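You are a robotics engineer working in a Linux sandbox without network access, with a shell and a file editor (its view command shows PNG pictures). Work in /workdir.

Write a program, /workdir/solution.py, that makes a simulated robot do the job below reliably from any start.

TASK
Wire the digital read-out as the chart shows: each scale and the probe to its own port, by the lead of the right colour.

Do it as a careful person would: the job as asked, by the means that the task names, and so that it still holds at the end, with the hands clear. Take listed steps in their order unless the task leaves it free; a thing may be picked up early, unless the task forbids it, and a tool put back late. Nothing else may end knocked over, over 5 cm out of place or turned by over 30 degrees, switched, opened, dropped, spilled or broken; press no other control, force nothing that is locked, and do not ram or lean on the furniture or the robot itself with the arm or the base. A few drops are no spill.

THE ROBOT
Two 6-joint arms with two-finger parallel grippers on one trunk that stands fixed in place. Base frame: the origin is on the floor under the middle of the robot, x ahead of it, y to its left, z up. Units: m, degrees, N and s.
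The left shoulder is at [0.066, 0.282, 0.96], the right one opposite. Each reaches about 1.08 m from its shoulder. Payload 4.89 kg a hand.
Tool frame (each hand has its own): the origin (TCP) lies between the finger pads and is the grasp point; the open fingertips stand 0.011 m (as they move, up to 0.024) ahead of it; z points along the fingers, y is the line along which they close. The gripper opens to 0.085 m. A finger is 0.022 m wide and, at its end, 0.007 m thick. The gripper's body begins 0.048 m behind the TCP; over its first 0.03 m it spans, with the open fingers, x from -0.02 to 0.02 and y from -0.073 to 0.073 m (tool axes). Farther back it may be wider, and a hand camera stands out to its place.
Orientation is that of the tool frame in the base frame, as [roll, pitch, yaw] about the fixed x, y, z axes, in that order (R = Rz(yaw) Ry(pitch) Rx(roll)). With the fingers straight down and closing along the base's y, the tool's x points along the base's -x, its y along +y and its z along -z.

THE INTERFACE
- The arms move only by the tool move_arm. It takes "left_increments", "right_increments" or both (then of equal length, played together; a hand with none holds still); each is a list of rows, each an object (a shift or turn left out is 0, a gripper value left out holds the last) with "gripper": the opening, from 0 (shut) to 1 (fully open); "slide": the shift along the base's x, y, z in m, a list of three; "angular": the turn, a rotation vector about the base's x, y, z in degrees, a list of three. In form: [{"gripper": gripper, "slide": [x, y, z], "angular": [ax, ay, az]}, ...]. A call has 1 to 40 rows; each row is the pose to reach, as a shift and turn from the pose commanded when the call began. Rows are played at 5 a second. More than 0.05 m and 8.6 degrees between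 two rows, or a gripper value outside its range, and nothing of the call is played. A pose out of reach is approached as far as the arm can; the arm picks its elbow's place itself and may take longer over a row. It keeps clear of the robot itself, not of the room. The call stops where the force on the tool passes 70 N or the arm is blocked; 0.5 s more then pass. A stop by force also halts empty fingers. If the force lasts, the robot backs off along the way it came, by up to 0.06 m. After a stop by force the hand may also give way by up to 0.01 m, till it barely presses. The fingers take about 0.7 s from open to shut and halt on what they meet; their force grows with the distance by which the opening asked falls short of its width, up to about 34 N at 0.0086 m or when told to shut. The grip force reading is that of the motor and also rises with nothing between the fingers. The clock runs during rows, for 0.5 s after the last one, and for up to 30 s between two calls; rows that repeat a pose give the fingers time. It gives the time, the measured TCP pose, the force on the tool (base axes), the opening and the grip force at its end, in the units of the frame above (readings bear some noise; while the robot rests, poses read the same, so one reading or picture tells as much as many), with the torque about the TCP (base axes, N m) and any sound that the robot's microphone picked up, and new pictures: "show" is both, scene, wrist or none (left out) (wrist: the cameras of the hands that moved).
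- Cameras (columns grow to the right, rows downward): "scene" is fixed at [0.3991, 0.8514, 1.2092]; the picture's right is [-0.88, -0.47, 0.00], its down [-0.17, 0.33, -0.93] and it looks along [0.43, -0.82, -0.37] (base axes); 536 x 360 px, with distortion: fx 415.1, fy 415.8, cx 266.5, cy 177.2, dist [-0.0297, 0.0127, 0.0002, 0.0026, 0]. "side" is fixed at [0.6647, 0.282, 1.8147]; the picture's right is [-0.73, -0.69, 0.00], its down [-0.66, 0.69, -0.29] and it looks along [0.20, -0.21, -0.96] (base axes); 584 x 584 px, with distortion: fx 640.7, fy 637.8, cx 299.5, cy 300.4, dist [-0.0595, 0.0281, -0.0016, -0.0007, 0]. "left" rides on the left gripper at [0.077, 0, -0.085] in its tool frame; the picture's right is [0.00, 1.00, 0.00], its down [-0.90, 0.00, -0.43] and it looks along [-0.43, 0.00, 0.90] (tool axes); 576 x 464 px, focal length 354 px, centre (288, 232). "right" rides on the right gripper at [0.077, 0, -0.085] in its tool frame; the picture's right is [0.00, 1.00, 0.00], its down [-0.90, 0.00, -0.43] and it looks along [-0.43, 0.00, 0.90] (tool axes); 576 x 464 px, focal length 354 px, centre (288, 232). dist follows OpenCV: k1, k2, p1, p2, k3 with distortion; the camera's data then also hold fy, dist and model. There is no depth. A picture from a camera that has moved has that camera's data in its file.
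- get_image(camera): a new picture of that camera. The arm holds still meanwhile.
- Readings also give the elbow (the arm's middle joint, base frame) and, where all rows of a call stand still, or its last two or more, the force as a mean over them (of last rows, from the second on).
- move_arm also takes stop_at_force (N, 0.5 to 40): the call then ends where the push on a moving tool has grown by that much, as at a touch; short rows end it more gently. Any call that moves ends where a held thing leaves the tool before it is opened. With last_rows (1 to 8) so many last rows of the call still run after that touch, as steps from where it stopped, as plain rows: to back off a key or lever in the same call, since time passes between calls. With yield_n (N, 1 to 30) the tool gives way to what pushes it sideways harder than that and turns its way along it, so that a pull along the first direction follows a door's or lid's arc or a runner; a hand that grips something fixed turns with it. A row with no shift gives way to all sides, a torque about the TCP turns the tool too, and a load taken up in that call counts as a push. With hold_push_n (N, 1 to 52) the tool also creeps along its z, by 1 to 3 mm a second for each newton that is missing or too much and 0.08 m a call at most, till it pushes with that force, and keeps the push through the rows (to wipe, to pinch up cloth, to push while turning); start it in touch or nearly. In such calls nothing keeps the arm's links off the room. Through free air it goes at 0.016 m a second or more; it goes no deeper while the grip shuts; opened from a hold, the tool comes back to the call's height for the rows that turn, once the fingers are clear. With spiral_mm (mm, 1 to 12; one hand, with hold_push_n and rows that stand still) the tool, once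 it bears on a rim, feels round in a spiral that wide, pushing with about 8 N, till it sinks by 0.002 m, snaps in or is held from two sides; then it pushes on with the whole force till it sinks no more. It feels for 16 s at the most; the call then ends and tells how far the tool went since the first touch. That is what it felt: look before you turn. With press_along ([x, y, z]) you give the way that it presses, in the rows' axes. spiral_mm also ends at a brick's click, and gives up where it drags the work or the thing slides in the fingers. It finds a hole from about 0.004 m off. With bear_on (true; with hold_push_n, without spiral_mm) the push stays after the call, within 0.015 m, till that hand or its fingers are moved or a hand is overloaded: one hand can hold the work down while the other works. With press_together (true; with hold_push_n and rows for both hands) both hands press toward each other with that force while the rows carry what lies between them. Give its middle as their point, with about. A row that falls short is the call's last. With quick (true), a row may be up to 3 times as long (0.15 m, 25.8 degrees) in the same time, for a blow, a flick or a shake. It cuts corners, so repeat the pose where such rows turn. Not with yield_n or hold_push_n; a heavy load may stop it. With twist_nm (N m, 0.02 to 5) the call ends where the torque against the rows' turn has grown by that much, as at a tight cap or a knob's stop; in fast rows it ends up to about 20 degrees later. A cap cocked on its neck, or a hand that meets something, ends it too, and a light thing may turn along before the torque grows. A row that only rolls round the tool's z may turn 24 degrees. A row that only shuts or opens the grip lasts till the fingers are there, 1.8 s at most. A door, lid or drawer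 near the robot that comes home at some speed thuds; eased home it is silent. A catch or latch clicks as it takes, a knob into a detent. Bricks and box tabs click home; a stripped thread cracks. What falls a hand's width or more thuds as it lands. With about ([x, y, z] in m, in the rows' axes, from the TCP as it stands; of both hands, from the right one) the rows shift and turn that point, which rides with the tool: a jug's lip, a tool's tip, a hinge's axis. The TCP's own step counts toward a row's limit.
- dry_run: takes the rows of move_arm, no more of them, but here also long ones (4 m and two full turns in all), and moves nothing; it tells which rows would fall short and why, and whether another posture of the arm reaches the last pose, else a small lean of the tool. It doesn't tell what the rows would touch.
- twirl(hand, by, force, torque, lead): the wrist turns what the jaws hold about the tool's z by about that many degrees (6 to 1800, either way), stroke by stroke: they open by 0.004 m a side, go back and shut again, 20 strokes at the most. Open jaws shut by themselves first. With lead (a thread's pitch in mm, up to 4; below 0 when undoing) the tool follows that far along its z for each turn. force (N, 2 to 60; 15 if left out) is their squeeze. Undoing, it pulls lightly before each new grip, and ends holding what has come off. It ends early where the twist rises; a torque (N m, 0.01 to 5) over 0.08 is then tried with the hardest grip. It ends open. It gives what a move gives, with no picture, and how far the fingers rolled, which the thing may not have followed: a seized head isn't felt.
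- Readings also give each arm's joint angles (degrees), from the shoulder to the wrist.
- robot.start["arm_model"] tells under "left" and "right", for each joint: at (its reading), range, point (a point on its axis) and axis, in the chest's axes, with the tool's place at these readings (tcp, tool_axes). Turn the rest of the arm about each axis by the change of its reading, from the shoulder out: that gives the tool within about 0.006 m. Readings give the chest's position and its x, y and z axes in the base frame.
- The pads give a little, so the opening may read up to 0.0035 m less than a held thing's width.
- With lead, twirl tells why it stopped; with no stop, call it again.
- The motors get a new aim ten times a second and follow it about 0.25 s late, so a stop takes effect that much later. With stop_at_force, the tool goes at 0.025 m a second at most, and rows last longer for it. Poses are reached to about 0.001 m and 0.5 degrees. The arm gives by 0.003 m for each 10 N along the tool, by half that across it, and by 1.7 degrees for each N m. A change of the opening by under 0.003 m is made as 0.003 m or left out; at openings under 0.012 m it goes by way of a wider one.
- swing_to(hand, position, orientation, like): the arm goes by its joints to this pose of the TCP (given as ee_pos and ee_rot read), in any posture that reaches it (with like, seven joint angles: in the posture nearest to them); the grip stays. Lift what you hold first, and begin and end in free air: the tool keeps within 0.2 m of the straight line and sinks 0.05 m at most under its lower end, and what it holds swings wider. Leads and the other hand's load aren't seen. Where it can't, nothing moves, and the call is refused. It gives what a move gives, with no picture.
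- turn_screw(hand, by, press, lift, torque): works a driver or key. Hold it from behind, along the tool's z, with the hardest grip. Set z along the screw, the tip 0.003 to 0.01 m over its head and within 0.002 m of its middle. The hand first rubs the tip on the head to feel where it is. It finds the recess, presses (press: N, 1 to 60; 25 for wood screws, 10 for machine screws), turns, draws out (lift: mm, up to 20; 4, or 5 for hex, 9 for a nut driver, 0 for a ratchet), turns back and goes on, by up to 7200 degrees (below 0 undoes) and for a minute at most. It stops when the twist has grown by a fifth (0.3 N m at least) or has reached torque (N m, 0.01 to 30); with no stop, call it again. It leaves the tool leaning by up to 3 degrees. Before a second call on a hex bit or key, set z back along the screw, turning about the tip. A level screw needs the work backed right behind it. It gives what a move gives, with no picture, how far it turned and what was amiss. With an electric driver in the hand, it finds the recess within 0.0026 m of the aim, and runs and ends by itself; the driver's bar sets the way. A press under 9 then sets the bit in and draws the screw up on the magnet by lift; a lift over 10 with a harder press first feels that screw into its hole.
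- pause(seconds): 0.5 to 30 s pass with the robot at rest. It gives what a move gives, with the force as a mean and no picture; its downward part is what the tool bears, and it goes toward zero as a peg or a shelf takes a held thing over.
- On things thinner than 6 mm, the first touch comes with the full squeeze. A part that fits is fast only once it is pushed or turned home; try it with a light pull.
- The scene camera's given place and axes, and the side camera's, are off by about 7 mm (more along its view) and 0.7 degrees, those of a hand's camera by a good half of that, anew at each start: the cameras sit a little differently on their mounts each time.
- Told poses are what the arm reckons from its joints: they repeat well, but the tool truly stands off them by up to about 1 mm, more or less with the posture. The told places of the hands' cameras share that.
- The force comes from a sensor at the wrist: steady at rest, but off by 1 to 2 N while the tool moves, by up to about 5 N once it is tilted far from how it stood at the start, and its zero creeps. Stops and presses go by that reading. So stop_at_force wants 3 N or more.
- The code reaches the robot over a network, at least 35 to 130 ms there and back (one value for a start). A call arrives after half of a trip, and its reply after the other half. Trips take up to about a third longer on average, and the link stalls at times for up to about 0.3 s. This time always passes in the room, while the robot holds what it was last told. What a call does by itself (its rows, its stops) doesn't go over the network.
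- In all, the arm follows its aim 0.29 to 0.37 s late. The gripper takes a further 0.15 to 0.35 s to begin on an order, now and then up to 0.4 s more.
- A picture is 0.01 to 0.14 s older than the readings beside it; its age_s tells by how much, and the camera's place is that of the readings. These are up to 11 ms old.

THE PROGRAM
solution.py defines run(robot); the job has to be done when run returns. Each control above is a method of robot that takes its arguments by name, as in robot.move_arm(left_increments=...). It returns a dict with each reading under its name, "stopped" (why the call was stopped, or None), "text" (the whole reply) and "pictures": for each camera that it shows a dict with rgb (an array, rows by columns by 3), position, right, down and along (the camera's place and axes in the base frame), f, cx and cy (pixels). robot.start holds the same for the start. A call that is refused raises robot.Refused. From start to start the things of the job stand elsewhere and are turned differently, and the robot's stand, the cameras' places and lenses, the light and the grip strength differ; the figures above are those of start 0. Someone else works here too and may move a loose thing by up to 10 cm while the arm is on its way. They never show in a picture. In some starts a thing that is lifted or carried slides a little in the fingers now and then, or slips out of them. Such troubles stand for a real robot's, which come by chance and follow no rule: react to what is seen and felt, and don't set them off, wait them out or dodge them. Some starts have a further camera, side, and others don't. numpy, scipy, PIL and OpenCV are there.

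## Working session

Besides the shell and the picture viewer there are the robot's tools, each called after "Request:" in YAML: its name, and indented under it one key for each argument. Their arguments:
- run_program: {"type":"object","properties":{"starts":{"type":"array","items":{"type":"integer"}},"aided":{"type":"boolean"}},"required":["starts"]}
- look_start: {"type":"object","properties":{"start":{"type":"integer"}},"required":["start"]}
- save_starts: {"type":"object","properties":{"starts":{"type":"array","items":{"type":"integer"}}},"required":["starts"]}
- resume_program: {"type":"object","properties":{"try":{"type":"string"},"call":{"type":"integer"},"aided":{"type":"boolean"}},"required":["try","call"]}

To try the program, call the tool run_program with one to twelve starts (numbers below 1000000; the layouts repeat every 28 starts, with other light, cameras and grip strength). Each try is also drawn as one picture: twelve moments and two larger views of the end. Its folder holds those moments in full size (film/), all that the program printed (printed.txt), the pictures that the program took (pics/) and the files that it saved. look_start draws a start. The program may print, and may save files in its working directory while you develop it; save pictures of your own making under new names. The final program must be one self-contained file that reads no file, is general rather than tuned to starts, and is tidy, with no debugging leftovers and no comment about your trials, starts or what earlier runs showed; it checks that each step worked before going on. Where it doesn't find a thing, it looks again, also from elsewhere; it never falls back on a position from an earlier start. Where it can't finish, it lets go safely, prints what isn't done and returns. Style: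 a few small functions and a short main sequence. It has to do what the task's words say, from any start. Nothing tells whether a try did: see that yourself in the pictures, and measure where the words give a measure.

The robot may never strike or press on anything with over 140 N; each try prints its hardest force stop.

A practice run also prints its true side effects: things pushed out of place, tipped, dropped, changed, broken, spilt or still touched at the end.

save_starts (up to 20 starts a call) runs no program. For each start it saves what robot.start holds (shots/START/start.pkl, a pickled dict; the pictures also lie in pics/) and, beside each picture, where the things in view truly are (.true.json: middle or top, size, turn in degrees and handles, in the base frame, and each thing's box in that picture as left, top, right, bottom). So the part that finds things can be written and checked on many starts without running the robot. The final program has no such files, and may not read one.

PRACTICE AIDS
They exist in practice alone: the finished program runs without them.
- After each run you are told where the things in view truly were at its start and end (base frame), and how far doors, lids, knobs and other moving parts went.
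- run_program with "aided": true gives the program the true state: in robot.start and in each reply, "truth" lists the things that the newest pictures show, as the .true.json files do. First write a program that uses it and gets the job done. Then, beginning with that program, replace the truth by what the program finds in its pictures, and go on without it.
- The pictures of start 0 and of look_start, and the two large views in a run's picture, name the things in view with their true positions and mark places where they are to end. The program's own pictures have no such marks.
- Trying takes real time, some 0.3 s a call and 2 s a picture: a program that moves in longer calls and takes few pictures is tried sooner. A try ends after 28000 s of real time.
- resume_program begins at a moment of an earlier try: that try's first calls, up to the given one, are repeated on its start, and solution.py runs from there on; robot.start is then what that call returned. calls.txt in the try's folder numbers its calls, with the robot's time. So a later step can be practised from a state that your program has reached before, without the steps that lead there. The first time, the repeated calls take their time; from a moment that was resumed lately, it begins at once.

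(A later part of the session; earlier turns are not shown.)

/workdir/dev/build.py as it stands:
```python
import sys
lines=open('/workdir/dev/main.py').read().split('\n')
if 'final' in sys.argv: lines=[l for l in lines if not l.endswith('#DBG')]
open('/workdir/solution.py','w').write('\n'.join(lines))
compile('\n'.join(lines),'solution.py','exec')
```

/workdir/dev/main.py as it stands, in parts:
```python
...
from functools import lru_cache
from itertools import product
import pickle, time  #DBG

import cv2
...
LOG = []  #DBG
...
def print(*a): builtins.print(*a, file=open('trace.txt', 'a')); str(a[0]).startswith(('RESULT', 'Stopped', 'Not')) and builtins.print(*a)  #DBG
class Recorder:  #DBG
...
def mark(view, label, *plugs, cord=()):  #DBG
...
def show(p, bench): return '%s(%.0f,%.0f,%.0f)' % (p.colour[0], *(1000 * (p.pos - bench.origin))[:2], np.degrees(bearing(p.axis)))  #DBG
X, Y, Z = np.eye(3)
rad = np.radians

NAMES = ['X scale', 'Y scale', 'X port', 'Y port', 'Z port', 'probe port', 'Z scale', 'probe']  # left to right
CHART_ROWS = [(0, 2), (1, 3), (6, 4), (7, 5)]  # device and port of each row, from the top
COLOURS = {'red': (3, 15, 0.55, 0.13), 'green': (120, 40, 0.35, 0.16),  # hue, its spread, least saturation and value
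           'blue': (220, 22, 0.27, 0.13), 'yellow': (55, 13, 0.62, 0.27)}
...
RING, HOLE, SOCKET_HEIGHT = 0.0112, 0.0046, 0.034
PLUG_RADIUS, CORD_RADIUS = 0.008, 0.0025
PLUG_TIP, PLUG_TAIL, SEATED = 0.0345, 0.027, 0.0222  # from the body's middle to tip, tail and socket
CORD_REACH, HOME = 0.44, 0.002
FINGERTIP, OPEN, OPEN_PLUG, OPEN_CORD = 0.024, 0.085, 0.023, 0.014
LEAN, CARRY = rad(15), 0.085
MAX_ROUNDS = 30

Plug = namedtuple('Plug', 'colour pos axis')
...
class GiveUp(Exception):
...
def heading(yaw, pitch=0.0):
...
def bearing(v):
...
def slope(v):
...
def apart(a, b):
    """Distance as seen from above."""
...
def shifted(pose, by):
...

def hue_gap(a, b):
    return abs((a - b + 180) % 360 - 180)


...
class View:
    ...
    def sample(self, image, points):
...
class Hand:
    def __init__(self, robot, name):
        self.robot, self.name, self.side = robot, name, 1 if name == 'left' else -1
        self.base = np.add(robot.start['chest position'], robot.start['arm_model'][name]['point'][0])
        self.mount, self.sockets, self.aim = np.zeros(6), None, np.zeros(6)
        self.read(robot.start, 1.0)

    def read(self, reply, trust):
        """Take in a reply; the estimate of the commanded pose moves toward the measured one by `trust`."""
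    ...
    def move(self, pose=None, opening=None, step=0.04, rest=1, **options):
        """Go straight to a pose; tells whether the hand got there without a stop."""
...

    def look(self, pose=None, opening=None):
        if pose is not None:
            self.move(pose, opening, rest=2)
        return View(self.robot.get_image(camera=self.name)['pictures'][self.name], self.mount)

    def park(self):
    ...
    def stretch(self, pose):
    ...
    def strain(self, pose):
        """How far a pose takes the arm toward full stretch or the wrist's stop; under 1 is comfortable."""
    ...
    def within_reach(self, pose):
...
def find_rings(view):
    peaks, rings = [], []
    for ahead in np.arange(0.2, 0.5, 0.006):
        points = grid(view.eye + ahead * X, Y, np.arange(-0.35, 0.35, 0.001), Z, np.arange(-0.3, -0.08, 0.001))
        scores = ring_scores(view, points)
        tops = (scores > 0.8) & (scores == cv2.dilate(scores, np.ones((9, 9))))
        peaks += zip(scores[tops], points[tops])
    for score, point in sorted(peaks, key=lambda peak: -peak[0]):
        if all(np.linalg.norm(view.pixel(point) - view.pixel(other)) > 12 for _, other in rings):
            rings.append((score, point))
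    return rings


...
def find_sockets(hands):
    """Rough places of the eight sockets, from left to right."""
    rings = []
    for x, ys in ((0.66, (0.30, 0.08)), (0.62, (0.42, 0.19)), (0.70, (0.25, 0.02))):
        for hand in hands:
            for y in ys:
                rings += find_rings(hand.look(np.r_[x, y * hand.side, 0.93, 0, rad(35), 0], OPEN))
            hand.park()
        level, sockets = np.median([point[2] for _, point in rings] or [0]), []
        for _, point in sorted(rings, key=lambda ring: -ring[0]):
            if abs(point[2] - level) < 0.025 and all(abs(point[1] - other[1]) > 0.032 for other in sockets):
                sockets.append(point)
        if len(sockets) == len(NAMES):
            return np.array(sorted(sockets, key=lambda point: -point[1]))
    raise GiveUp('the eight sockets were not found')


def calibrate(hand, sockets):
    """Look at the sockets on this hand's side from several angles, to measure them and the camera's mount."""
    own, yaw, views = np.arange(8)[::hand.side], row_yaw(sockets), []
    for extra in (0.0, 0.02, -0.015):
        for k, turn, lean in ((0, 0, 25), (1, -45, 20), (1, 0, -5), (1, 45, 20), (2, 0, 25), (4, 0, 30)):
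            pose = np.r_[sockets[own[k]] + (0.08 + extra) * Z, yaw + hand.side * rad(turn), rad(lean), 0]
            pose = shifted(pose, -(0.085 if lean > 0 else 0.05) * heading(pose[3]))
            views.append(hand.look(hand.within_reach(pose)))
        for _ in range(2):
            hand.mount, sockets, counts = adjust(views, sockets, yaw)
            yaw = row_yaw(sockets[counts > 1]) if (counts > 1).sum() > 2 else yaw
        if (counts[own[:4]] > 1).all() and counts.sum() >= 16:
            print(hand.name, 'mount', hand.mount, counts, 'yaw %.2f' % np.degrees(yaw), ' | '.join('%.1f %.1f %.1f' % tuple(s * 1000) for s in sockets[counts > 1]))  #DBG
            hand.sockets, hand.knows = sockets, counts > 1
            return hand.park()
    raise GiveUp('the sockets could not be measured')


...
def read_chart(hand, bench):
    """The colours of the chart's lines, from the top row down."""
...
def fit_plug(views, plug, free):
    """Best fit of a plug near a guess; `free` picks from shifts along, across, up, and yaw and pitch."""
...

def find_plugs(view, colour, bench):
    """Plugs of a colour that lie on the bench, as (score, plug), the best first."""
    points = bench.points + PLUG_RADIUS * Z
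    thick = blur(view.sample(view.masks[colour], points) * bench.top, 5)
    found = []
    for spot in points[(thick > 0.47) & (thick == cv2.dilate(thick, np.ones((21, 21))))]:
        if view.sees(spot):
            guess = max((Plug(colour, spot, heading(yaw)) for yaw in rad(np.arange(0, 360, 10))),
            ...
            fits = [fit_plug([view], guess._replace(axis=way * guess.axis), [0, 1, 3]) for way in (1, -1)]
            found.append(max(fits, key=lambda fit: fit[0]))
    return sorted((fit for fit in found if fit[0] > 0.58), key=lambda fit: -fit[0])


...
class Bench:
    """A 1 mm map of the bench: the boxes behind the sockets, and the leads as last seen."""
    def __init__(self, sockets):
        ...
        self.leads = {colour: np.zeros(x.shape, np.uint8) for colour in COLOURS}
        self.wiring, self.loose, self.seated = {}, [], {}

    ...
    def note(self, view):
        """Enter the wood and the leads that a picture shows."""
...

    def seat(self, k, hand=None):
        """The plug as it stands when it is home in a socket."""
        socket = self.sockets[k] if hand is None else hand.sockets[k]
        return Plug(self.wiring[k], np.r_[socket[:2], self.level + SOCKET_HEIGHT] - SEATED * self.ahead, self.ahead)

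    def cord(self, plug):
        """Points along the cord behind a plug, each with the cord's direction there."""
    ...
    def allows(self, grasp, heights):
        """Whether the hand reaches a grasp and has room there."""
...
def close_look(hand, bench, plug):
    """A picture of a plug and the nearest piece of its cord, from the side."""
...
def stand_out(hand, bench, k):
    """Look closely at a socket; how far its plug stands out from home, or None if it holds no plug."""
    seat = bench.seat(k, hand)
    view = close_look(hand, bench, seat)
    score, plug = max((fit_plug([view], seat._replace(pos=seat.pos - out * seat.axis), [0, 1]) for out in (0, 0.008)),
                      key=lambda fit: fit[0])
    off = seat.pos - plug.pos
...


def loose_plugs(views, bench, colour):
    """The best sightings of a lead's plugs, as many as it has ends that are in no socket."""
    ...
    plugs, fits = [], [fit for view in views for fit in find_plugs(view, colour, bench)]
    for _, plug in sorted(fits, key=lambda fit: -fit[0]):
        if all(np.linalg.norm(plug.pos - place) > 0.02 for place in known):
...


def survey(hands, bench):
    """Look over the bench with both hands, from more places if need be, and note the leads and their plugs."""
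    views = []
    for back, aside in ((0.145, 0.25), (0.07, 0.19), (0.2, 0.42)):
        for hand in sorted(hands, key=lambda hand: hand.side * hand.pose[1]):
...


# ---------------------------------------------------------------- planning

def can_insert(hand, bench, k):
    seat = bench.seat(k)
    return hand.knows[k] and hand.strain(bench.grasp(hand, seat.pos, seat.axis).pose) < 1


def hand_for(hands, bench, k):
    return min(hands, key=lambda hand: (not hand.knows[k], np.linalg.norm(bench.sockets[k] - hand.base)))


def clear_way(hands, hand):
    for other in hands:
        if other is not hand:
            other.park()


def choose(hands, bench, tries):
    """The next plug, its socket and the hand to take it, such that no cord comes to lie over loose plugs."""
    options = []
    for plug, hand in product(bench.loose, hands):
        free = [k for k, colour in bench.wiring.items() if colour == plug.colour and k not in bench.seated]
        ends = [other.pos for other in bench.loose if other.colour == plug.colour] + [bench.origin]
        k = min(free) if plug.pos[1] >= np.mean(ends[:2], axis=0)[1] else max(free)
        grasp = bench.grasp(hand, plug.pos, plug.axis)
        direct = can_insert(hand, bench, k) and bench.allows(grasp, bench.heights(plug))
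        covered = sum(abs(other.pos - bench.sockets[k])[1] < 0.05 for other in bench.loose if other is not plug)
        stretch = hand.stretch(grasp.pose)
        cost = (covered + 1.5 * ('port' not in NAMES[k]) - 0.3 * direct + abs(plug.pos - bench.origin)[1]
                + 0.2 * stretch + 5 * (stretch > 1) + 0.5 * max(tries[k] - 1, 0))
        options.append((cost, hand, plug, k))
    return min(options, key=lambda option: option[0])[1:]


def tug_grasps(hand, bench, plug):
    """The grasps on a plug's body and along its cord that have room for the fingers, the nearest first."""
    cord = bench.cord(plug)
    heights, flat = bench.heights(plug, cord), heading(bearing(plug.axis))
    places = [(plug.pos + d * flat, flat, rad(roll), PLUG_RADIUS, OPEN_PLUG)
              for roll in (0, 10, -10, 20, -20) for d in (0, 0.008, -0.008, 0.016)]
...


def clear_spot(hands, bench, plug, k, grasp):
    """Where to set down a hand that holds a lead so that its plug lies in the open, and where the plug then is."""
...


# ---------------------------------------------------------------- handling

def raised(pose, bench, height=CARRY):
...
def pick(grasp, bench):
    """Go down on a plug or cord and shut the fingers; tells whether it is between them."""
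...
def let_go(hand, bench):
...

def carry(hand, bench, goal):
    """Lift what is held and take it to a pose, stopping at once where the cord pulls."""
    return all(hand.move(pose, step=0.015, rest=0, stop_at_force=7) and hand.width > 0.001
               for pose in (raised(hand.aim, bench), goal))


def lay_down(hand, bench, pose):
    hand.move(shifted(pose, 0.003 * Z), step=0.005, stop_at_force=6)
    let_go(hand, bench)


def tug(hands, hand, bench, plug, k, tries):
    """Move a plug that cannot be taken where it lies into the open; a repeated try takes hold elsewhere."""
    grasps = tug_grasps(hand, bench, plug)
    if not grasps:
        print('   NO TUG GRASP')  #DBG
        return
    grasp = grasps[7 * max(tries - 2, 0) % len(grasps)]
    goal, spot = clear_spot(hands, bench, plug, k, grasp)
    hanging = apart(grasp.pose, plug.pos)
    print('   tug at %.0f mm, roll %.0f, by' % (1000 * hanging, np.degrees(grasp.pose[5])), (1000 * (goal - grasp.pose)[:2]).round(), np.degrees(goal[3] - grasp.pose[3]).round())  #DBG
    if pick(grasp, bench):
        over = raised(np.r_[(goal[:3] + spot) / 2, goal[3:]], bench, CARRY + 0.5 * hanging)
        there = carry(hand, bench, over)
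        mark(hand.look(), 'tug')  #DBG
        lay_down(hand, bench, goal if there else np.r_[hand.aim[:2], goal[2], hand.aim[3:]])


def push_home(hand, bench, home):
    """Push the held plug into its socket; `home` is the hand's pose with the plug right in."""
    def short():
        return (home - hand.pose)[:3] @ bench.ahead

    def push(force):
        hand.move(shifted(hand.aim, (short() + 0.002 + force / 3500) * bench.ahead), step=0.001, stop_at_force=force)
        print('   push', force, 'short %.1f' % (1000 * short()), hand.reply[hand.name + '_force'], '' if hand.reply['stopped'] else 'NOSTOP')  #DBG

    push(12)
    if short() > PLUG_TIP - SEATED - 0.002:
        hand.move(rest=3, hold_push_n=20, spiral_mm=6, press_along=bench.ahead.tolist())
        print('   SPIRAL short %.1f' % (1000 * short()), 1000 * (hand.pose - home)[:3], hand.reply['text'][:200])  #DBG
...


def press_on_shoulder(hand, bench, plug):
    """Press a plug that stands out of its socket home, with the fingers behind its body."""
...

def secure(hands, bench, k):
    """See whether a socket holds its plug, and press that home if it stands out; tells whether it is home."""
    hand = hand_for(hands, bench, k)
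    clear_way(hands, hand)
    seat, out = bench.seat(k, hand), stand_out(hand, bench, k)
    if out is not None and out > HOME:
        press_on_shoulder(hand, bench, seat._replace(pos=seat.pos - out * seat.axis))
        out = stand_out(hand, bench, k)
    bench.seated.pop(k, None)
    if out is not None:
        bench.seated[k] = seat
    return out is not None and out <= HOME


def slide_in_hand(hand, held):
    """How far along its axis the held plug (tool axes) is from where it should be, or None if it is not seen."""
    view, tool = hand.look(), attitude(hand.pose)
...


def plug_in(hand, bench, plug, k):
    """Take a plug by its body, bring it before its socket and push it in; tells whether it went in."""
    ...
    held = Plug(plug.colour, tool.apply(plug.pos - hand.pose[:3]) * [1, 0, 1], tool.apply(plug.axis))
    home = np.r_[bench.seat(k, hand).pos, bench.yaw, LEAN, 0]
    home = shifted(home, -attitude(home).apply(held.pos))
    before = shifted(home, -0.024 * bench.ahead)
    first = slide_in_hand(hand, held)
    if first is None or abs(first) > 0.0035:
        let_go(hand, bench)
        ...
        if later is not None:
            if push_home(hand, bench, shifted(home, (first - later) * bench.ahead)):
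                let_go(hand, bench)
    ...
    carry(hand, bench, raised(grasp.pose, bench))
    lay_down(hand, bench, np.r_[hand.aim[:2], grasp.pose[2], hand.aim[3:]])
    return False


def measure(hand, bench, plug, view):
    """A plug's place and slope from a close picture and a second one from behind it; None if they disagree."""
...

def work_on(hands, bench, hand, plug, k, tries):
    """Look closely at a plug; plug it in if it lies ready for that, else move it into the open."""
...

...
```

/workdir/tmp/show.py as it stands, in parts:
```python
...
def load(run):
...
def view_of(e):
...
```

View /workdir/tmp/a.png

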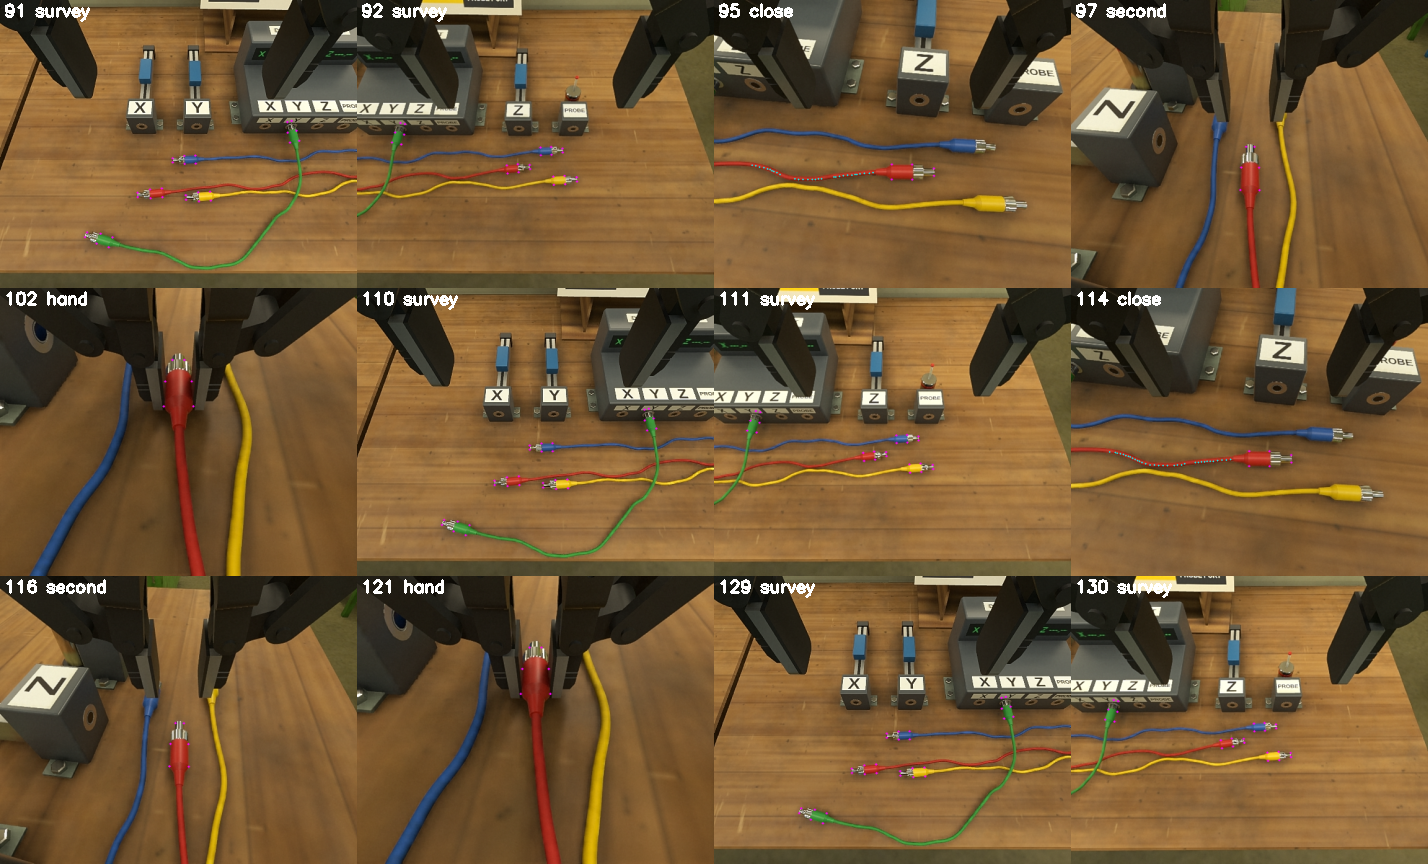

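```bash
cd /workdir && python - <<'E'
s=open('dev/main.py').read()
def rep(a,b,n=1):
    global s
    assert s.count(a)==n,(s.count(a),a)
    s=s.replace(a,b)
def section(a,b,new):
    global s
    i=s.index(a); j=s.index(b,i) if b else len(s)
    s=s[:i]+new+s[j:]

rep("""COLOURS = {'red'""","""ORDER = (2, 5, 3, 4, 1, 6, 0, 7)  # filled in this order, no socket's cord comes to lie over a loose plug
COLOURS = {'red'""")
rep("LEAN, CARRY = rad(15), 0.085","LEAN, CARRY, SPREAD = rad(15), 0.085, 0.5")
rep("MAX_ROUNDS = 30","MAX_ROUNDS = 36")
rep("""    def look(self, pose=None""","""    def holds(self):
        return 0.002 < self.width < OPEN_CORD or abs(self.width - 2 * PLUG_RADIUS) < 0.003

    def look(self, pose=None""")
rep("""            hand.sockets, hand.knows = sockets, counts > 1
            return hand.park()""","""            hand.park()
            return sockets""")
rep("self.mount, self.sockets, self.aim = np.zeros(6), None, np.zeros(6)","self.mount, self.aim = np.zeros(6), np.zeros(6)")
rep('''    def seat(self, k, hand=None):
        """The plug as it stands when it is home in a socket."""
        socket = self.sockets[k] if hand is None else hand.sockets[k]
        return Plug(self.wiring[k], np.r_[socket[:2], self.level + SOCKET_HEIGHT] - SEATED * self.ahead, self.ahead)
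''','''    def seat(self, k):
        """The plug as it stands when it is home in a socket."""
        socket = np.r_[self.sockets[k, :2], self.level + SOCKET_HEIGHT]
        return Plug(self.wiring[k], socket - SEATED * self.ahead, self.ahead)

    def plugs(self, colour):
        return [plug for plug in [*self.seated.values(), *self.loose] if plug.colour == colour]

    def cord_end(self, colour):
        """The far end of what is seen of a cord, as if its missing plug lay there."""
        cells = self.points[self.leads[colour] > 0]
        if len(cells) < 100:
            raise GiveUp(f'the {colour} lead is not in sight')
        end = cells[apart(cells, next((plug.pos for plug in self.plugs(colour)), self.origin)).argmax()]
        axis = heading(bearing(end - cells[apart(cells, end) < 0.03].mean(0)))
        return Plug(colour, end + PLUG_TAIL * axis + PLUG_RADIUS * Z, axis)
''')
rep("self.wiring, self.loose, self.seated = {}, [], {}","self.wiring, self.loose, self.seated, self.home = {}, [], {}, {}")
rep('''            found.append(max(fits, key=lambda fit: fit[0]))
    return sorted((fit for fit in found if fit[0] > 0.58), key=lambda fit: -fit[0])''','''            found.append(max(((score - 0.3 * missing_pin(view, plug), plug) for score, plug in fits), key=first))
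    return sorted((fit for fit in found if fit[0] > 0.56), key=first, reverse=True)''')
rep('''def find_plugs(view''','''def missing_pin(view, plug):
    """The share of the pin's place where the bench shows, as it does beside a folded cord."""
    return view.sample(view.wood, plug.pos + np.arange(0.013, 0.033, 0.001)[None, :, None] * plug.axis).mean()


def find_plugs(view''')
rep("from itertools import product\n","from itertools import product\nfrom operator import itemgetter\n")
rep("rad = np.radians\n","rad, first = np.radians, itemgetter(0)\n")
rep("sorted(peaks, key=lambda peak: -peak[0])","sorted(peaks, key=first, reverse=True)")
rep("sorted(rings, key=lambda ring: -ring[0])","sorted(rings, key=first, reverse=True)")
rep("sorted(fits, key=lambda fit: -fit[0])","sorted(fits, key=first, reverse=True)")
rep("""    seat = bench.seat(k, hand)
    view = close_look(hand, bench, seat)
    score, plug = max((fit_plug([view], seat._replace(pos=seat.pos - out * seat.axis), [0, 1]) for out in (0, 0.008)),
                      key=lambda fit: fit[0])""","""    seat = bench.seat(k)
    view = close_look(hand, bench, seat)
    score, plug = max((fit_plug([view], drawn_back(seat, out), [0, 1]) for out in (0, 0.008)), key=first)""")
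rep('''def hue_gap(a, b):''','''def drawn_back(plug, by):
    return plug._replace(pos=plug.pos - by * plug.axis)


def hue_gap(a, b):''')
rep("((0.145, 0.25), (0.07, 0.19), (0.2, 0.42))","((0.145, 0.27), (0.07, 0.19), (0.17, 0.42))")

section("# ---------------------------------------------------------------- planning","def tug_grasps",'''# ---------------------------------------------------------------- planning

def owner(hands, k):
    """The hand on a socket's side."""
    return hands[k >= len(NAMES) // 2]


def clear_way(hands, hand):
    for other in hands:
        if other is not hand:
            other.park()


def next_to_spread(hands, bench, tries):
    """The outer plug of a lead that still lies across the middle, with its device; None if there is none."""
    options = []
    for (k, _), plug in product(CHART_ROWS, bench.loose):
        hand = owner(hands, k)
        outward = hand.side * bench.left
        if plug.colour == bench.wiring[k] and plug.axis @ outward > 0 and tries[k] < 2:
            out = (plug.pos - bench.origin) @ outward
            clear = bench.allows(bench.grasp(hand, plug.pos, plug.axis, 0), bench.heights(plug))
            options += [(tries[k] - 0.5 * clear - out, plug, k)] * int(out < SPREAD - 0.07)
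    return min(options, key=first)[1:] if options else None


def next_to_plug(bench, tries):
    """The next loose plug and its socket; a socket that keeps failing waits for the others."""
    options = []
    for plug in bench.loose:
        free = [k for k, colour in bench.wiring.items() if colour == plug.colour and k not in bench.seated]
        ends = [other.pos for other in bench.loose if other.colour == plug.colour]
        middle = np.mean(ends if len(ends) == 2 else bench.sockets[free], axis=0)
        k = min(free) if plug.pos[1] >= middle[1] else max(free)
        options.append((ORDER.index(k) + len(ORDER) * (tries[k] // 3), plug, k))
    return min(options, key=first)[1:]


''')
section("def clear_spot","# ---------------------------------------------------------------- handling",'''def clear_spot(bench, plug, grasp, target, taker):
    """Where to set down a held lead so that its plug lies in the open near a target; the hand's pose and that spot."""
    heights = bench.heights(plug, bench.cord(plug))
    inland = cv2.erode(bench.top, np.ones((31, 31)))
    clearance = 0.001 * cv2.distanceTransform(inland & (heights == 0), cv2.DIST_L2, 3)
    spots = bench.points[::12, ::12].reshape(-1, 3) + PLUG_RADIUS * Z
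    spots = spots[((spots - bench.origin) @ bench.ahead < -0.08) & (apart(spots, plug.pos) > 0.03)]
    costs = 0.15 * apart(spots, target) - np.minimum(clearance[bench.cells(spots)], 0.045)
    for other in bench.seated.values():
        if other.colour == plug.colour:
            costs += np.maximum(apart(spots, other.pos) - CORD_REACH, 0)
    options = [(costs[i] + 0.01 * abs(turn), spots[i], turn) for i in np.argsort(costs)[:400]
               for turn in rad([0, 35, -35, 70, -70])]
    for _, spot, turn in sorted(options, key=first):
        spin = Rotation.from_rotvec(turn * Z)
        goal = grasp.pose + [0, 0, 0, turn, 0, 0]
        goal[:2] = (spot + spin.apply(grasp.pose[:3] - plug.pos))[:2]
        retake = bench.grasp(taker, spot, spin.apply(heading(bearing(plug.axis))), opening=0.04)
        if (taker.strain(retake.pose) < 0.95 and bench.allows(retake, heights) and clearance[bench.cells(goal[:3])] > 0
                and bench.allows(grasp._replace(pose=shifted(goal, 0.007 * Z)), heights)):
            return goal, spot
    return grasp.pose, plug.pos


''')
rep("CORD_REACH, HOME = 0.44, 0.002","CORD_REACH, HOME = 0.39, 0.002")
section("def carry(","def push_home",'''def carry(hand, bench, goal):
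    """Lift what is held and take it to a pose; stops at once where the cord pulls or the thing slips out."""
    return all(hand.holds() and hand.move(pose, step=0.015, rest=0, stop_at_force=7)
               for pose in (raised(hand.aim, bench), goal))


def lay_down(hand, bench, pose):
    """Lower what is still held to the bench under a pose, and let go."""
    if hand.holds():
        hand.move(raised(pose, bench, 0.005), step=0.005, stop_at_force=6)
    let_go(hand, bench)


def tug(hands, hand, bench, plug, k, target, tries):
    """Move a plug into the open near a target; a repeated try takes hold elsewhere."""
    grasps = tug_grasps(hand, bench, plug)
    if not grasps:
        print('   NO TUG GRASP')  #DBG
        return
    grasp = grasps[7 * max(tries - 2, 0) % len(grasps)]
    goal, spot = clear_spot(bench, plug, grasp, target, owner(hands, k))
    hanging = apart(grasp.pose, plug.pos)
    print('   tug at %.0f mm, roll %.0f, by' % (1000 * hanging, np.degrees(grasp.pose[5])), (1000 * (goal - grasp.pose)[:2]).round(), np.degrees(goal[3] - grasp.pose[3]).round())  #DBG
    if pick(grasp, bench):
        over = raised(np.r_[(goal[:3] + spot) / 2, goal[3:]], bench, CARRY + 0.5 * hanging)
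        there = carry(hand, bench, over)
        mark(hand.look(), 'tug')  #DBG
        lay_down(hand, bench, goal if there else hand.aim)


def haul_in(hands, bench, k):
    """Draw up the cord of a plug that is out of sight, as when it hangs over the edge, and lay it down again."""
    colour = bench.wiring[k]
    end = bench.cord_end(colour)
    hand = min(hands, key=lambda hand: np.linalg.norm(hand.base - end.pos))
    print('job', hand.name, show(end, bench), '-> haul')  #DBG
    clear_way(hands, hand)
    view = close_look(hand, bench, end)
    bench.note(view)
    end = bench.cord_end(colour)
    print('   close', mark(view, 'close', end, cord=bench.cord(end)))  #DBG
    grasps = [grasp for grasp in tug_grasps(hand, bench, end) if grasp.thickness < PLUG_RADIUS]
    if grasps and pick(grasps[0], bench):
        anchor = next((plug.pos for plug in bench.seated.values() if plug.colour == colour), bench.sockets[k])
        high = hand.within_reach(raised(np.r_[anchor + 0.05 * bench.ahead, hand.aim[3:]], bench, HAUL))
        front = shifted(high, -0.13 * bench.ahead)
        goal, _ = clear_spot(bench, drawn_back(end, apart(end.pos, hand.aim)), grasps[0], front, hand)
        all(hand.holds() and hand.move(pose, step=0.015, stop_at_force=7) for pose in (front, high))
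        mark(hand.look(), 'tug')  #DBG
        hand.move(np.r_[front[:2], hand.aim[2:]], step=0.015, stop_at_force=7)
        lay_down(hand, bench, goal)


''')
rep("LEAN, CARRY, SPREAD = rad(15), 0.085, 0.5","LEAN, CARRY, HAUL, SPREAD = rad(15), 0.085, 0.2, 0.5")
section("def secure(","def slide_in_hand",'''def secure(hands, bench, k):
    """See whether a socket holds its plug, and press that home if it stands out; tells whether it is in there."""
    hand = owner(hands, k)
    clear_way(hands, hand)
    out = stand_out(hand, bench, k)
    if out is not None and out > HOME:
        press_on_shoulder(hand, bench, drawn_back(bench.seat(k), out))
        out = stand_out(hand, bench, k)
    bench.seated.pop(k, None)
    if out is not None:
        bench.seated[k] = bench.seat(k)
    bench.home[k] = out is not None and out <= HOME
    return out is not None


''')
rep("bench.seat(k, hand).pos","bench.seat(k).pos")
rep("    first = slide_in_hand(hand, held)\n    if first is None or abs(first) > 0.0035:","    at_pick = slide_in_hand(hand, held)\n    if at_pick is None or abs(at_pick) > 0.0035:")
rep("(first - later)","(at_pick - later)")
rep("    lay_down(hand, bench, np.r_[hand.aim[:2], grasp.pose[2], hand.aim[3:]])","    lay_down(hand, bench, hand.aim)")
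section("def work_on(",None,'''def look_again(hands, hand, bench, plug):
    """A close picture of a plug, and the plug as it lies now; None for it if it is no longer there."""
    clear_way(hands, hand)
    view = close_look(hand, bench, plug)
    bench.note(view)
    near = [found for _, found in find_plugs(view, plug.colour, bench) if apart(found.pos, plug.pos) < 0.025]
    print('   close' if near else '   NOT THERE', mark(view, 'close', *near[:1], cord=bench.cord((near + [plug])[0])))  #DBG
    return view, near[0] if near else None


def work_on(hands, bench, plug, k, tries):
    """Plug in a plug if it lies ready for that, else move it into the open."""
    def ready(plug):
        return (hand is owner(hands, k) and abs(slope(plug.axis)) < rad(15)
                and bench.allows(bench.grasp(hand, plug.pos, plug.axis), bench.heights(plug)))

    hand = min(hands, key=lambda hand: (hand.stretch(np.r_[plug.pos, 0, 0, 0]) > 0.98, hand is not owner(hands, k)))
    print('job', hand.name, show(plug, bench), '->', k)  #DBG
    view, near = look_again(hands, hand, bench, plug)
    measured = near and ready(near) and measure(hand, bench, near, view)
    if measured and ready(measured) and tries % 4:
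        if plug_in(hand, bench, measured, k):
            secure(hands, bench, k)
    elif near or tries > 1:
        tug(hands, hand, bench, measured or near or plug, k, (2 * plug.pos + bench.sockets[k]) / 3, tries)


# ---------------------------------------------------------------- the job

def set_up(hands):
    """Find and measure the sockets, and read from the chart which colour belongs in each."""
    rough = find_sockets(hands)
    left, right = [calibrate(hand, rough) for hand in hands]
    bench = Bench(np.vstack([left[:4], right[4:]]))
    reader = min(hands, key=lambda hand: np.linalg.norm(hand.base - bench.origin))
    for colour, row in zip(read_chart(reader, bench), CHART_ROWS):
        bench.wiring.update(dict.fromkeys(row, colour))
    return bench


def spread(hands, bench):
    """Draw each lead lengthwise to its own side, so that no plug has to be carried across another lead."""
    tries = Counter()
    survey(hands, bench)
    while job := next_to_spread(hands, bench, tries):
        (plug, k), hand = job, owner(hands, job[1])
        tries[k] += 1
        print('job', hand.name, show(plug, bench), '-> out')  #DBG
        _, plug = look_again(hands, hand, bench, plug)
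        if plug:
            lane = np.clip((plug.pos - bench.origin) @ bench.ahead, -0.18, -0.1)
            tug(hands, hand, bench, plug, k, bench.origin + lane * bench.ahead + SPREAD * hand.side * bench.left, 1)
        survey(hands, bench)


def connect(hands, bench):
    """Plug in one plug after the other, until a last close look finds them all home."""
    tries = Counter()
    for _ in range(MAX_ROUNDS):
        empty = [k for k in ORDER if k not in bench.seated]
        if bench.loose:
            plug, k = next_to_plug(bench, tries)
            tries[k] += 1
            work_on(hands, bench, plug, k, tries[k])
        elif empty:
            k = min(empty, key=tries.__getitem__)
            tries[k] += 1
            if not secure(hands, bench, k):
                haul_in(hands, bench, k)
        elif all([secure(hands, bench, k) and bench.home[k] for k in range(len(NAMES))]):
            return
        survey(hands, bench)
    raise GiveUp('too many tries')


def run(robot):
    robot = Recorder(robot)  #DBG
    hands, bench = [Hand(robot, 'left'), Hand(robot, 'right')], None
    try:
        bench = set_up(hands)
        spread(hands, bench)
        connect(hands, bench)
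        print('RESULT t', hands[0].reply['t'])  #DBG
        print('All four leads are connected as the chart shows.')
    except (GiveUp, robot.Refused) as reason:
        missing = [name for k, name in enumerate(NAMES) if not (bench and bench.home.get(k))]
        print(f'Not finished, {reason}. No plug is home in: {", ".join(missing)}.')
    finally:  #DBG
        pickle.dump((LOG, bench and bench.sockets), open('log.pkl', 'wb'))  #DBG
    for hand in hands:
        if hand.holds():
            lay_down(hand, bench, hand.aim)
        hand.park()
''')
open('dev/main.py','w').write(s)
E
python dev/build.py && python -m pyflakes dev/main.py 2>/dev/null | head; cat tmp/t6.py; python -V
```

```text
# offline: replay surveys and close looks of logged runs through the new finder and planner
import sys; sys.path.insert(0,'/workdir/tmp')
from show import *
import main
main.print=lambda *a: None
class R: pass
r=R(); r.start=pickle.load(open('/workdir/shots/0/start.pkl','rb'))
ims=[]
for run in sys.argv[1:]:
    log,socks=load(run); b=Bench(socks)
    for c,row in zip(COLOURS,CHART_ROWS): b.wiring.update(dict.fromkeys(row,c))
    hands=[Hand(r,'left'),Hand(r,'right')]
    for h in hands: h.sockets=socks; h.knows=np.arange(8)[::h.side]<6
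    for e in log:
        if e['label']=='survey':
            v=view_of(e); b.note(v); ps=[Plug(*p) for p in e['plugs']]
            b.loose=[p for p in ps if p.pos[2]<b.level+0.02]; b.seated={int(np.argmin(abs(socks[:,1]-p.pos[1]))):p for p in ps if p.pos[2]>b.level+0.02}
        if e['label']=='close' and e['picture']['n'] in (98,119,188,260,72,90,108,215,395,443,461,478,491):
            v=view_of(e); b.note(v); t0=time.time()
            c=e['plugs'][0][0] if e['plugs'] else 'green'
            f=find_plugs(v,c,b); t1=time.time(); p=f[0][1]
            h=hands[int(p.pos[1]<b.origin[1])]; g=tug_grasps(h,b,p); t2=time.time()
            k=[k for k,cc in b.wiring.items() if cc==c and k not in b.seated][0]
            e=dict(e,plugs=[tuple(p)],cord=b.cord(p))
            if g:
                goal,spot=clear_spot(hands,b,p,k,g[0])
                e['plugs'].append((c,spot,p.axis))
                print(e['picture']['n'],c,[round(x[0],2) for x in f],len(g),'at %.0f roll %.0f'%(1000*apart(g[0].pose,p.pos),np.degrees(g[0].pose[5])),show(p,b),'->',(1000*(spot-b.origin)).round(),np.degrees(goal[3]-g[0].pose[3]).round(),'t %.1f %.1f %.1f'%(t1-t0,t2-t1,time.time()-t2))
            else: print(e['picture']['n'],'none')
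            ims.append(cv2.resize(draw(e),None,fx=.8,fy=.8))
tile(ims,4)
Python 3.13.15
```

```bash
cd /workdir && cat > tmp/ed.py <<'E'
class Ed:
    def __init__(self,path='/workdir/dev/main.py'): self.path=path; self.s=open(path).read()
    def rep(self,a,b,n=1):
        assert self.s.count(a)==n,(self.s.count(a),a)
        self.s=self.s.replace(a,b)
    def section(self,a,b,new):
        i=self.s.index(a); j=self.s.index(b,i+1) if b else len(self.s)
        self.s=self.s[:i]+new+self.s[j:]
    def save(self): compile(self.s,'x','exec'); open(self.path,'w').write(self.s)
E
python - <<'E'
import sys; sys.path.insert(0,'/workdir/tmp')
from ed import Ed
e=Ed()
e.rep("        return 0.002 < self.width < OPEN_CORD or abs(self.width - 2 * PLUG_RADIUS) < 0.003","        return self.opening == 0 and self.width > 0.002")
e.rep("self.mount, self.aim = np.zeros(6), np.zeros(6)","self.mount, self.aim, self.opening = np.zeros(6), np.zeros(6), OPEN")
e.rep("        self.aim = start + way\n","        self.aim, self.opening = start + way, self.opening if opening is None else opening\n")
e.rep('''def carry(hand, bench, goal):
    """Lift what is held and take it to a pose; stops at once where the cord pulls or the thing slips out."""
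    return all(hand.holds() and hand.move(pose, step=0.015, rest=0, stop_at_force=7)
               for pose in (raised(hand.aim, bench), goal))''','''def carry(hand, bench, *poses):
    """Lift what is held and take it through poses; stops at once where the cord pulls or the thing slips out."""
    return all(hand.holds() and hand.move(pose, step=0.015, rest=0, stop_at_force=7)
               for pose in (raised(hand.aim, bench), *poses))''')
e.rep('''        all(hand.holds() and hand.move(pose, step=0.015, stop_at_force=7) for pose in (front, high))
        mark(hand.look(), 'tug')  #DBG
        hand.move(np.r_[front[:2], hand.aim[2:]], step=0.015, stop_at_force=7)
''','''        carry(hand, bench, front, high)
        mark(hand.look(), 'tug')  #DBG
''')
e.save()
E
cat > tmp/t6.py <<'E'
# offline: first survey of logged runs through the spreading planner
import sys; sys.path.insert(0,'/workdir/tmp')
from show import *
import main
main.print=lambda *a: None
class R: pass
r=R(); r.start=pickle.load(open('/workdir/shots/0/start.pkl','rb'))
for run in sys.argv[1:]:
    log,socks=load(run); b=Bench(socks)
    for c,row in zip(COLOURS,CHART_ROWS): b.wiring.update(dict.fromkeys(row,c))
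    hands=[Hand(r,'left'),Hand(r,'right')]
    views=[view_of(e) for e in log if e['label']=='survey'][:2]
    for v in views: b.note(v)
    b.loose=[p for c in COLOURS for p in loose_plugs(views,b,c)]
    ys=(b.points[b.top>0]-b.origin)@b.left
    print(run,len(b.loose),'top y %.3f %.3f'%(ys.min(),ys.max()),end=' ')
    tries=Counter()
    while job:=next_to_spread(hands,b,tries):
        p,k=job; tries[k]+=2; h=owner(hands,k); g=tug_grasps(h,b,p)
        lane = np.clip((p.pos - b.origin) @ b.ahead, -0.18, -0.1)
        if g:
            goal,spot=clear_spot(b,p,g[0],b.origin + lane * b.ahead + SPREAD * h.side * b.left,h)
            q=p._replace(pos=spot); b.loose=[q if o is p else o for o in b.loose]
            print(show(p,b),'@%.0f->'%(1000*apart(g[0].pose,p.pos)),show(q,b)[1:],end='  ')
    print()
E
python tmp/t6.py 011_start{1,2,3,4,5,6,7}
```

```text
011_start1 8 top y -0.605 0.631 y(-98,-274,-78) @0-> (-103,-498,-78)  b(-30,-331,-85) @49-> (-163,-486,-85)  r(-40,297,82) @7-> (-105,498,82)  g(-156,195,92) @8-> (-165,486,92)  
011_start2 8 top y -0.604 0.640 g(-210,311,90) @0-> (-177,498,90)  r(-72,302,86) @0-> (-105,498,86)  y(-49,-359,-82) @3-> (-103,-498,-82)  b(-26,-267,-86) @8-> (-163,-498,-86)  
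011_start3 8 top y -0.607 0.636 r(-50,400,87) @0-> (-103,498,87)  y(-91,-317,-83) @0-> (-105,-498,-83)  g(-174,264,88) @0-> (-175,498,88)  b(-27,-359,-90) @16-> (-165,-498,-90)  
011_start4 8 top y -0.604 0.630 g(-208,337,93) @0-> (-176,486,93)  y(-100,-295,-86) @0-> (-104,-498,-86)  r(-128,292,95) @0-> (-116,498,95)  b(-37,-270,-87) @0-> (-164,-498,-87)  
011_start5 8 top y -0.605 0.641 y(-21,-399,-83) @0-> (-104,-498,-83)  r(-92,323,96) @0-> (-104,498,96)  b(-75,-266,-93) @0-> (-164,-486,-93)  g(-201,213,87) @0-> (-176,498,87)  
011_start6 8 top y -0.604 0.629 y(-103,-398,-72) @0-> (-104,-498,-72)  r(-111,287,85) @0-> (-116,498,85)  g(-212,235,87) @0-> (-176,486,87)  b(14,-257,-54) @113-> (-164,-498,-54)  
011_start7 8 top y -0.605 0.626 r(-88,366,90) @0-> (-105,498,90)  b(-45,-275,-89) @0-> (-103,-498,-89)  g(-137,258,98) @0-> (-164,486,98)  y(-127,-236,-82) @0-> (-163,-498,-82)  
```

```bash
cd /workdir && python dev/build.py
```

```text
(no output)
```

Request:
run_program:
  starts: [3,6,8,9,10,11]
  aided: true

```text
start 3: the program ran to its end; ended at 875 s after 396 calls; force stops 0; side effects: none; picture: runs/012_start3/film.png
truly, at the start (base frame, m): red lead middle [0.784, 0.132, 0.743]; red plug middle [0.792, 0.391, 0.748], turned 178.0 degrees; red plug middle [0.776, -0.127, 0.748], turned -2.0 degrees; green lead middle [0.662, -0.006, 0.743]; green plug middle [0.669, 0.253, 0.748], turned -1.0 degrees; green plug middle [0.655, -0.264, 0.748], turned 177.0 degrees; blue lead middle [0.816, -0.129, 0.743]; blue plug middle [0.817, 0.13, 0.748], turned 180.0 degrees; blue plug middle [0.814, -0.388, 0.748], turned 0.0 degrees; yellow lead middle [0.722, -0.09, 0.743]; yellow plug middle [0.692, 0.168, 0.748], turned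 -173.0 degrees; yellow plug middle [0.752, -0.347, 0.748], turned 7.0 degrees
truly, at the end (base frame, m): red lead middle [0.7, 0.181, 0.755]; red plug middle [0.83, 0.305, 0.774], turned -84.0 degrees; red plug middle [0.83, 0.058, 0.774], turned 129.0 degrees; green lead middle [0.693, 0.102, 0.755]; green plug middle [0.83, 0.195, 0.774], turned -80.0 degrees; green plug middle [0.83, 0.006, 0.774], turned -135.0 degrees; blue lead middle [0.693, -0.136, 0.754]; blue plug middle [0.83, -0.046, 0.774], turned -92.0 degrees; blue plug middle [0.83, -0.235, 0.774], turned -91.0 degrees; yellow lead middle [0.7, -0.219, 0.756]; yellow plug middle [0.83, -0.098, 0.774], turned -84.0 degrees; yellow plug middle [0.83, -0.345, 0.774], turned -92.0 degrees
RESULT t 867.8

start 6: the program ran to its end; ended at 942 s after 428 calls; force stops 0; side effects: none; picture: runs/012_start6/film.png
truly, at the start (base frame, m): red lead middle [0.765, 0.024, 0.745]; red plug middle [0.732, 0.276, 0.748], turned -4.0 degrees; red plug middle [0.816, -0.227, 0.748], turned -175.0 degrees; green lead middle [0.622, -0.035, 0.743]; green plug middle [0.632, 0.224, 0.748], turned -2.0 degrees; green plug middle [0.612, -0.294, 0.748], turned 177.0 degrees; blue lead middle [0.783, -0.052, 0.747]; blue plug middle [0.801, 0.203, 0.748], turned 170.0 degrees; blue plug middle [0.861, -0.285, 0.75], turned 5.0 degrees; yellow lead middle [0.7, -0.177, 0.744]; yellow plug middle [0.744, 0.072, 0.753], turned -177.0 degrees; yellow plug middle [0.744, -0.427, 0.748], turned 18.0 degrees
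truly, at the end (base frame, m): red lead middle [0.7, 0.183, 0.756]; red plug middle [0.83, 0.305, 0.774], turned -81.0 degrees; red plug middle [0.83, 0.058, 0.774], turned 94.0 degrees; green lead middle [0.694, 0.102, 0.756]; green plug middle [0.83, 0.195, 0.774], turned -86.0 degrees; green plug middle [0.83, 0.006, 0.774], turned 98.0 degrees; blue lead middle [0.698, -0.154, 0.761]; blue plug middle [0.83, -0.046, 0.774], turned -93.0 degrees; blue plug middle [0.83, -0.235, 0.774], turned -88.0 degrees; yellow lead middle [0.701, -0.213, 0.756]; yellow plug middle [0.83, -0.098, 0.774], turned -3.0 degrees; yellow plug middle [0.83, -0.345, 0.774], turned -91.0 degrees
RESULT t 934.8

start 8: the program ran to its end; ended at 968 s after 459 calls; force stops 0; side effects: none; picture: runs/012_start8/film.png
truly, at the start (base frame, m): red lead middle [0.754, 0.034, 0.743]; red plug middle [0.751, 0.293, 0.748], turned -180.0 degrees; red plug middle [0.756, -0.225, 0.748], turned 1.0 degrees; green lead middle [0.701, 0.078, 0.744]; green plug middle [0.704, 0.336, 0.748], turned 177.0 degrees; green plug middle [0.687, -0.179, 0.748], turned -14.0 degrees; blue lead middle [0.796, -0.114, 0.743]; blue plug middle [0.802, 0.145, 0.748], turned 179.0 degrees; blue plug middle [0.79, -0.373, 0.748], turned -1.0 degrees; yellow lead middle [0.678, -0.044, 0.743]; yellow plug middle [0.639, 0.207, 0.748], turned -156.0 degrees; yellow plug middle [0.66, -0.301, 0.748], turned -5.0 degrees
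truly, at the end (base frame, m): red lead middle [0.701, 0.18, 0.754]; red plug middle [0.83, 0.305, 0.774], turned -88.0 degrees; red plug middle [0.83, 0.058, 0.774], turned 120.0 degrees; green lead middle [0.693, 0.102, 0.756]; green plug middle [0.83, 0.195, 0.774], turned -82.0 degrees; green plug middle [0.829, 0.006, 0.774], turned 89.0 degrees; blue lead middle [0.698, -0.121, 0.758]; blue plug middle [0.83, -0.046, 0.774], turned -96.0 degrees; blue plug middle [0.829, -0.235, 0.774], turned 93.0 degrees; yellow lead middle [0.701, -0.219, 0.756]; yellow plug middle [0.83, -0.098, 0.774], turned -83.0 degrees; yellow plug middle [0.83, -0.345, 0.774], turned -102.0 degrees
RESULT t 961.5

start 9: the program ran to its end; ended at 842 s after 394 calls; force stops 0; side effects: none; picture: runs/012_start9/film.png
truly, at the start (base frame, m): red lead middle [0.816, 0.033, 0.743]; red plug middle [0.818, 0.292, 0.748], turned 180.0 degrees; red plug middle [0.814, -0.226, 0.748], turned 0.0 degrees; green lead middle [0.63, 0.007, 0.743]; green plug middle [0.614, 0.266, 0.748], turned 4.0 degrees; green plug middle [0.647, -0.251, 0.748], turned -177.0 degrees; blue lead middle [0.793, -0.042, 0.743]; blue plug middle [0.784, 0.217, 0.748], turned -178.0 degrees; blue plug middle [0.801, -0.301, 0.748], turned 2.0 degrees; yellow lead middle [0.697, -0.146, 0.743]; yellow plug middle [0.692, 0.113, 0.748], turned -179.0 degrees; yellow plug middle [0.703, -0.404, 0.748], turned 1.0 degrees
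truly, at the end (base frame, m): red lead middle [0.701, 0.18, 0.759]; red plug middle [0.83, 0.305, 0.774], turned 93.0 degrees; red plug middle [0.83, 0.058, 0.774], turned -89.0 degrees; green lead middle [0.694, 0.102, 0.756]; green plug middle [0.83, 0.195, 0.774], turned -88.0 degrees; green plug middle [0.83, 0.006, 0.774], turned -131.0 degrees; blue lead middle [0.694, -0.142, 0.753]; blue plug middle [0.83, -0.046, 0.774], turned -94.0 degrees; blue plug middle [0.83, -0.235, 0.774], turned -93.0 degrees; yellow lead middle [0.7, -0.219, 0.757]; yellow plug middle [0.83, -0.098, 0.774], turned -81.0 degrees; yellow plug middle [0.83, -0.345, 0.774], turned -93.0 degrees
RESULT t 835.9

start 10: the program ran to its end; ended at 969 s after 464 calls; force stops 0; side effects: none; picture: runs/012_start10/film.png
truly, at the start (base frame, m): red lead middle [0.766, 0.125, 0.744]; red plug middle [0.785, 0.383, 0.748], turned -7.0 degrees; red plug middle [0.734, -0.131, 0.748], turned 167.0 degrees; green lead middle [0.673, 0.109, 0.743]; green plug middle [0.682, 0.368, 0.748], turned -2.0 degrees; green plug middle [0.664, -0.15, 0.748], turned 177.0 degrees; blue lead middle [0.76, -0.064, 0.745]; blue plug middle [0.819, 0.182, 0.748], turned -26.0 degrees; blue plug middle [0.757, -0.321, 0.748], turned 179.0 degrees; yellow lead middle [0.708, -0.028, 0.743]; yellow plug middle [0.721, 0.231, 0.748], turned 177.0 degrees; yellow plug middle [0.695, -0.286, 0.748], turned -3.0 degrees
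truly, at the end (base frame, m): red lead middle [0.7, 0.233, 0.754]; red plug middle [0.83, 0.355, 0.773], turned -79.0 degrees; red plug middle [0.83, 0.108, 0.774], turned -93.0 degrees; green lead middle [0.71, 0.118, 0.761]; green plug middle [0.83, 0.245, 0.774], turned -88.0 degrees; green plug middle [0.83, 0.056, 0.774], turned -145.0 degrees; blue lead middle [0.777, -0.047, 0.76]; blue plug middle [0.83, 0.004, 0.774], turned -91.0 degrees; blue plug middle [0.83, -0.185, 0.774], turned 90.0 degrees; yellow lead middle [0.7, -0.169, 0.755]; yellow plug middle [0.83, -0.048, 0.774], turned -86.0 degrees; yellow plug middle [0.83, -0.295, 0.774], turned -101.0 degrees
RESULT t 962.8

start 11: the program ran to its end; ended at 1903 s after 807 calls; force stops 0; side effects: none; picture: runs/012_start11/film.png
truly, at the start (base frame, m): red lead middle [0.744, 0.147, 0.743]; red plug middle [0.745, 0.406, 0.748], turned 180.0 degrees; red plug middle [0.743, -0.112, 0.748], turned 0.0 degrees; green lead middle [0.652, 0.194, 0.743]; green plug middle [0.689, 0.451, 0.748], turned -8.0 degrees; green plug middle [0.615, -0.062, 0.748], turned 171.0 degrees; blue lead middle [0.802, 0.1, 0.743]; blue plug middle [0.792, 0.359, 0.748], turned -178.0 degrees; blue plug middle [0.812, -0.158, 0.748], turned 2.0 degrees; yellow lead middle [0.711, 0.044, 0.743]; yellow plug middle [0.733, 0.302, 0.748], turned 175.0 degrees; yellow plug middle [0.688, -0.214, 0.748], turned -5.0 degrees
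truly, at the end (base frame, m): red lead middle [0.701, 0.285, 0.754]; red plug middle [0.83, 0.405, 0.774], turned -73.0 degrees; red plug middle [0.83, 0.158, 0.773], turned 129.0 degrees; green lead middle [0.645, 0.191, 0.751]; green plug middle [0.716, 0.325, 0.748], turned -86.0 degrees; green plug middle [0.83, 0.106, 0.774], turned -176.0 degrees; blue lead middle [0.699, -0.016, 0.758]; blue plug middle [0.83, 0.054, 0.774], turned -90.0 degrees; blue plug middle [0.83, -0.135, 0.774], turned 96.0 degrees; yellow lead middle [0.7, -0.121, 0.756]; yellow plug middle [0.83, 0.002, 0.774], turned -32.0 degrees; yellow plug middle [0.83, -0.245, 0.774], turned -110.0 degrees
Not finished, too many tries. No plug is home in: Y scale.
```

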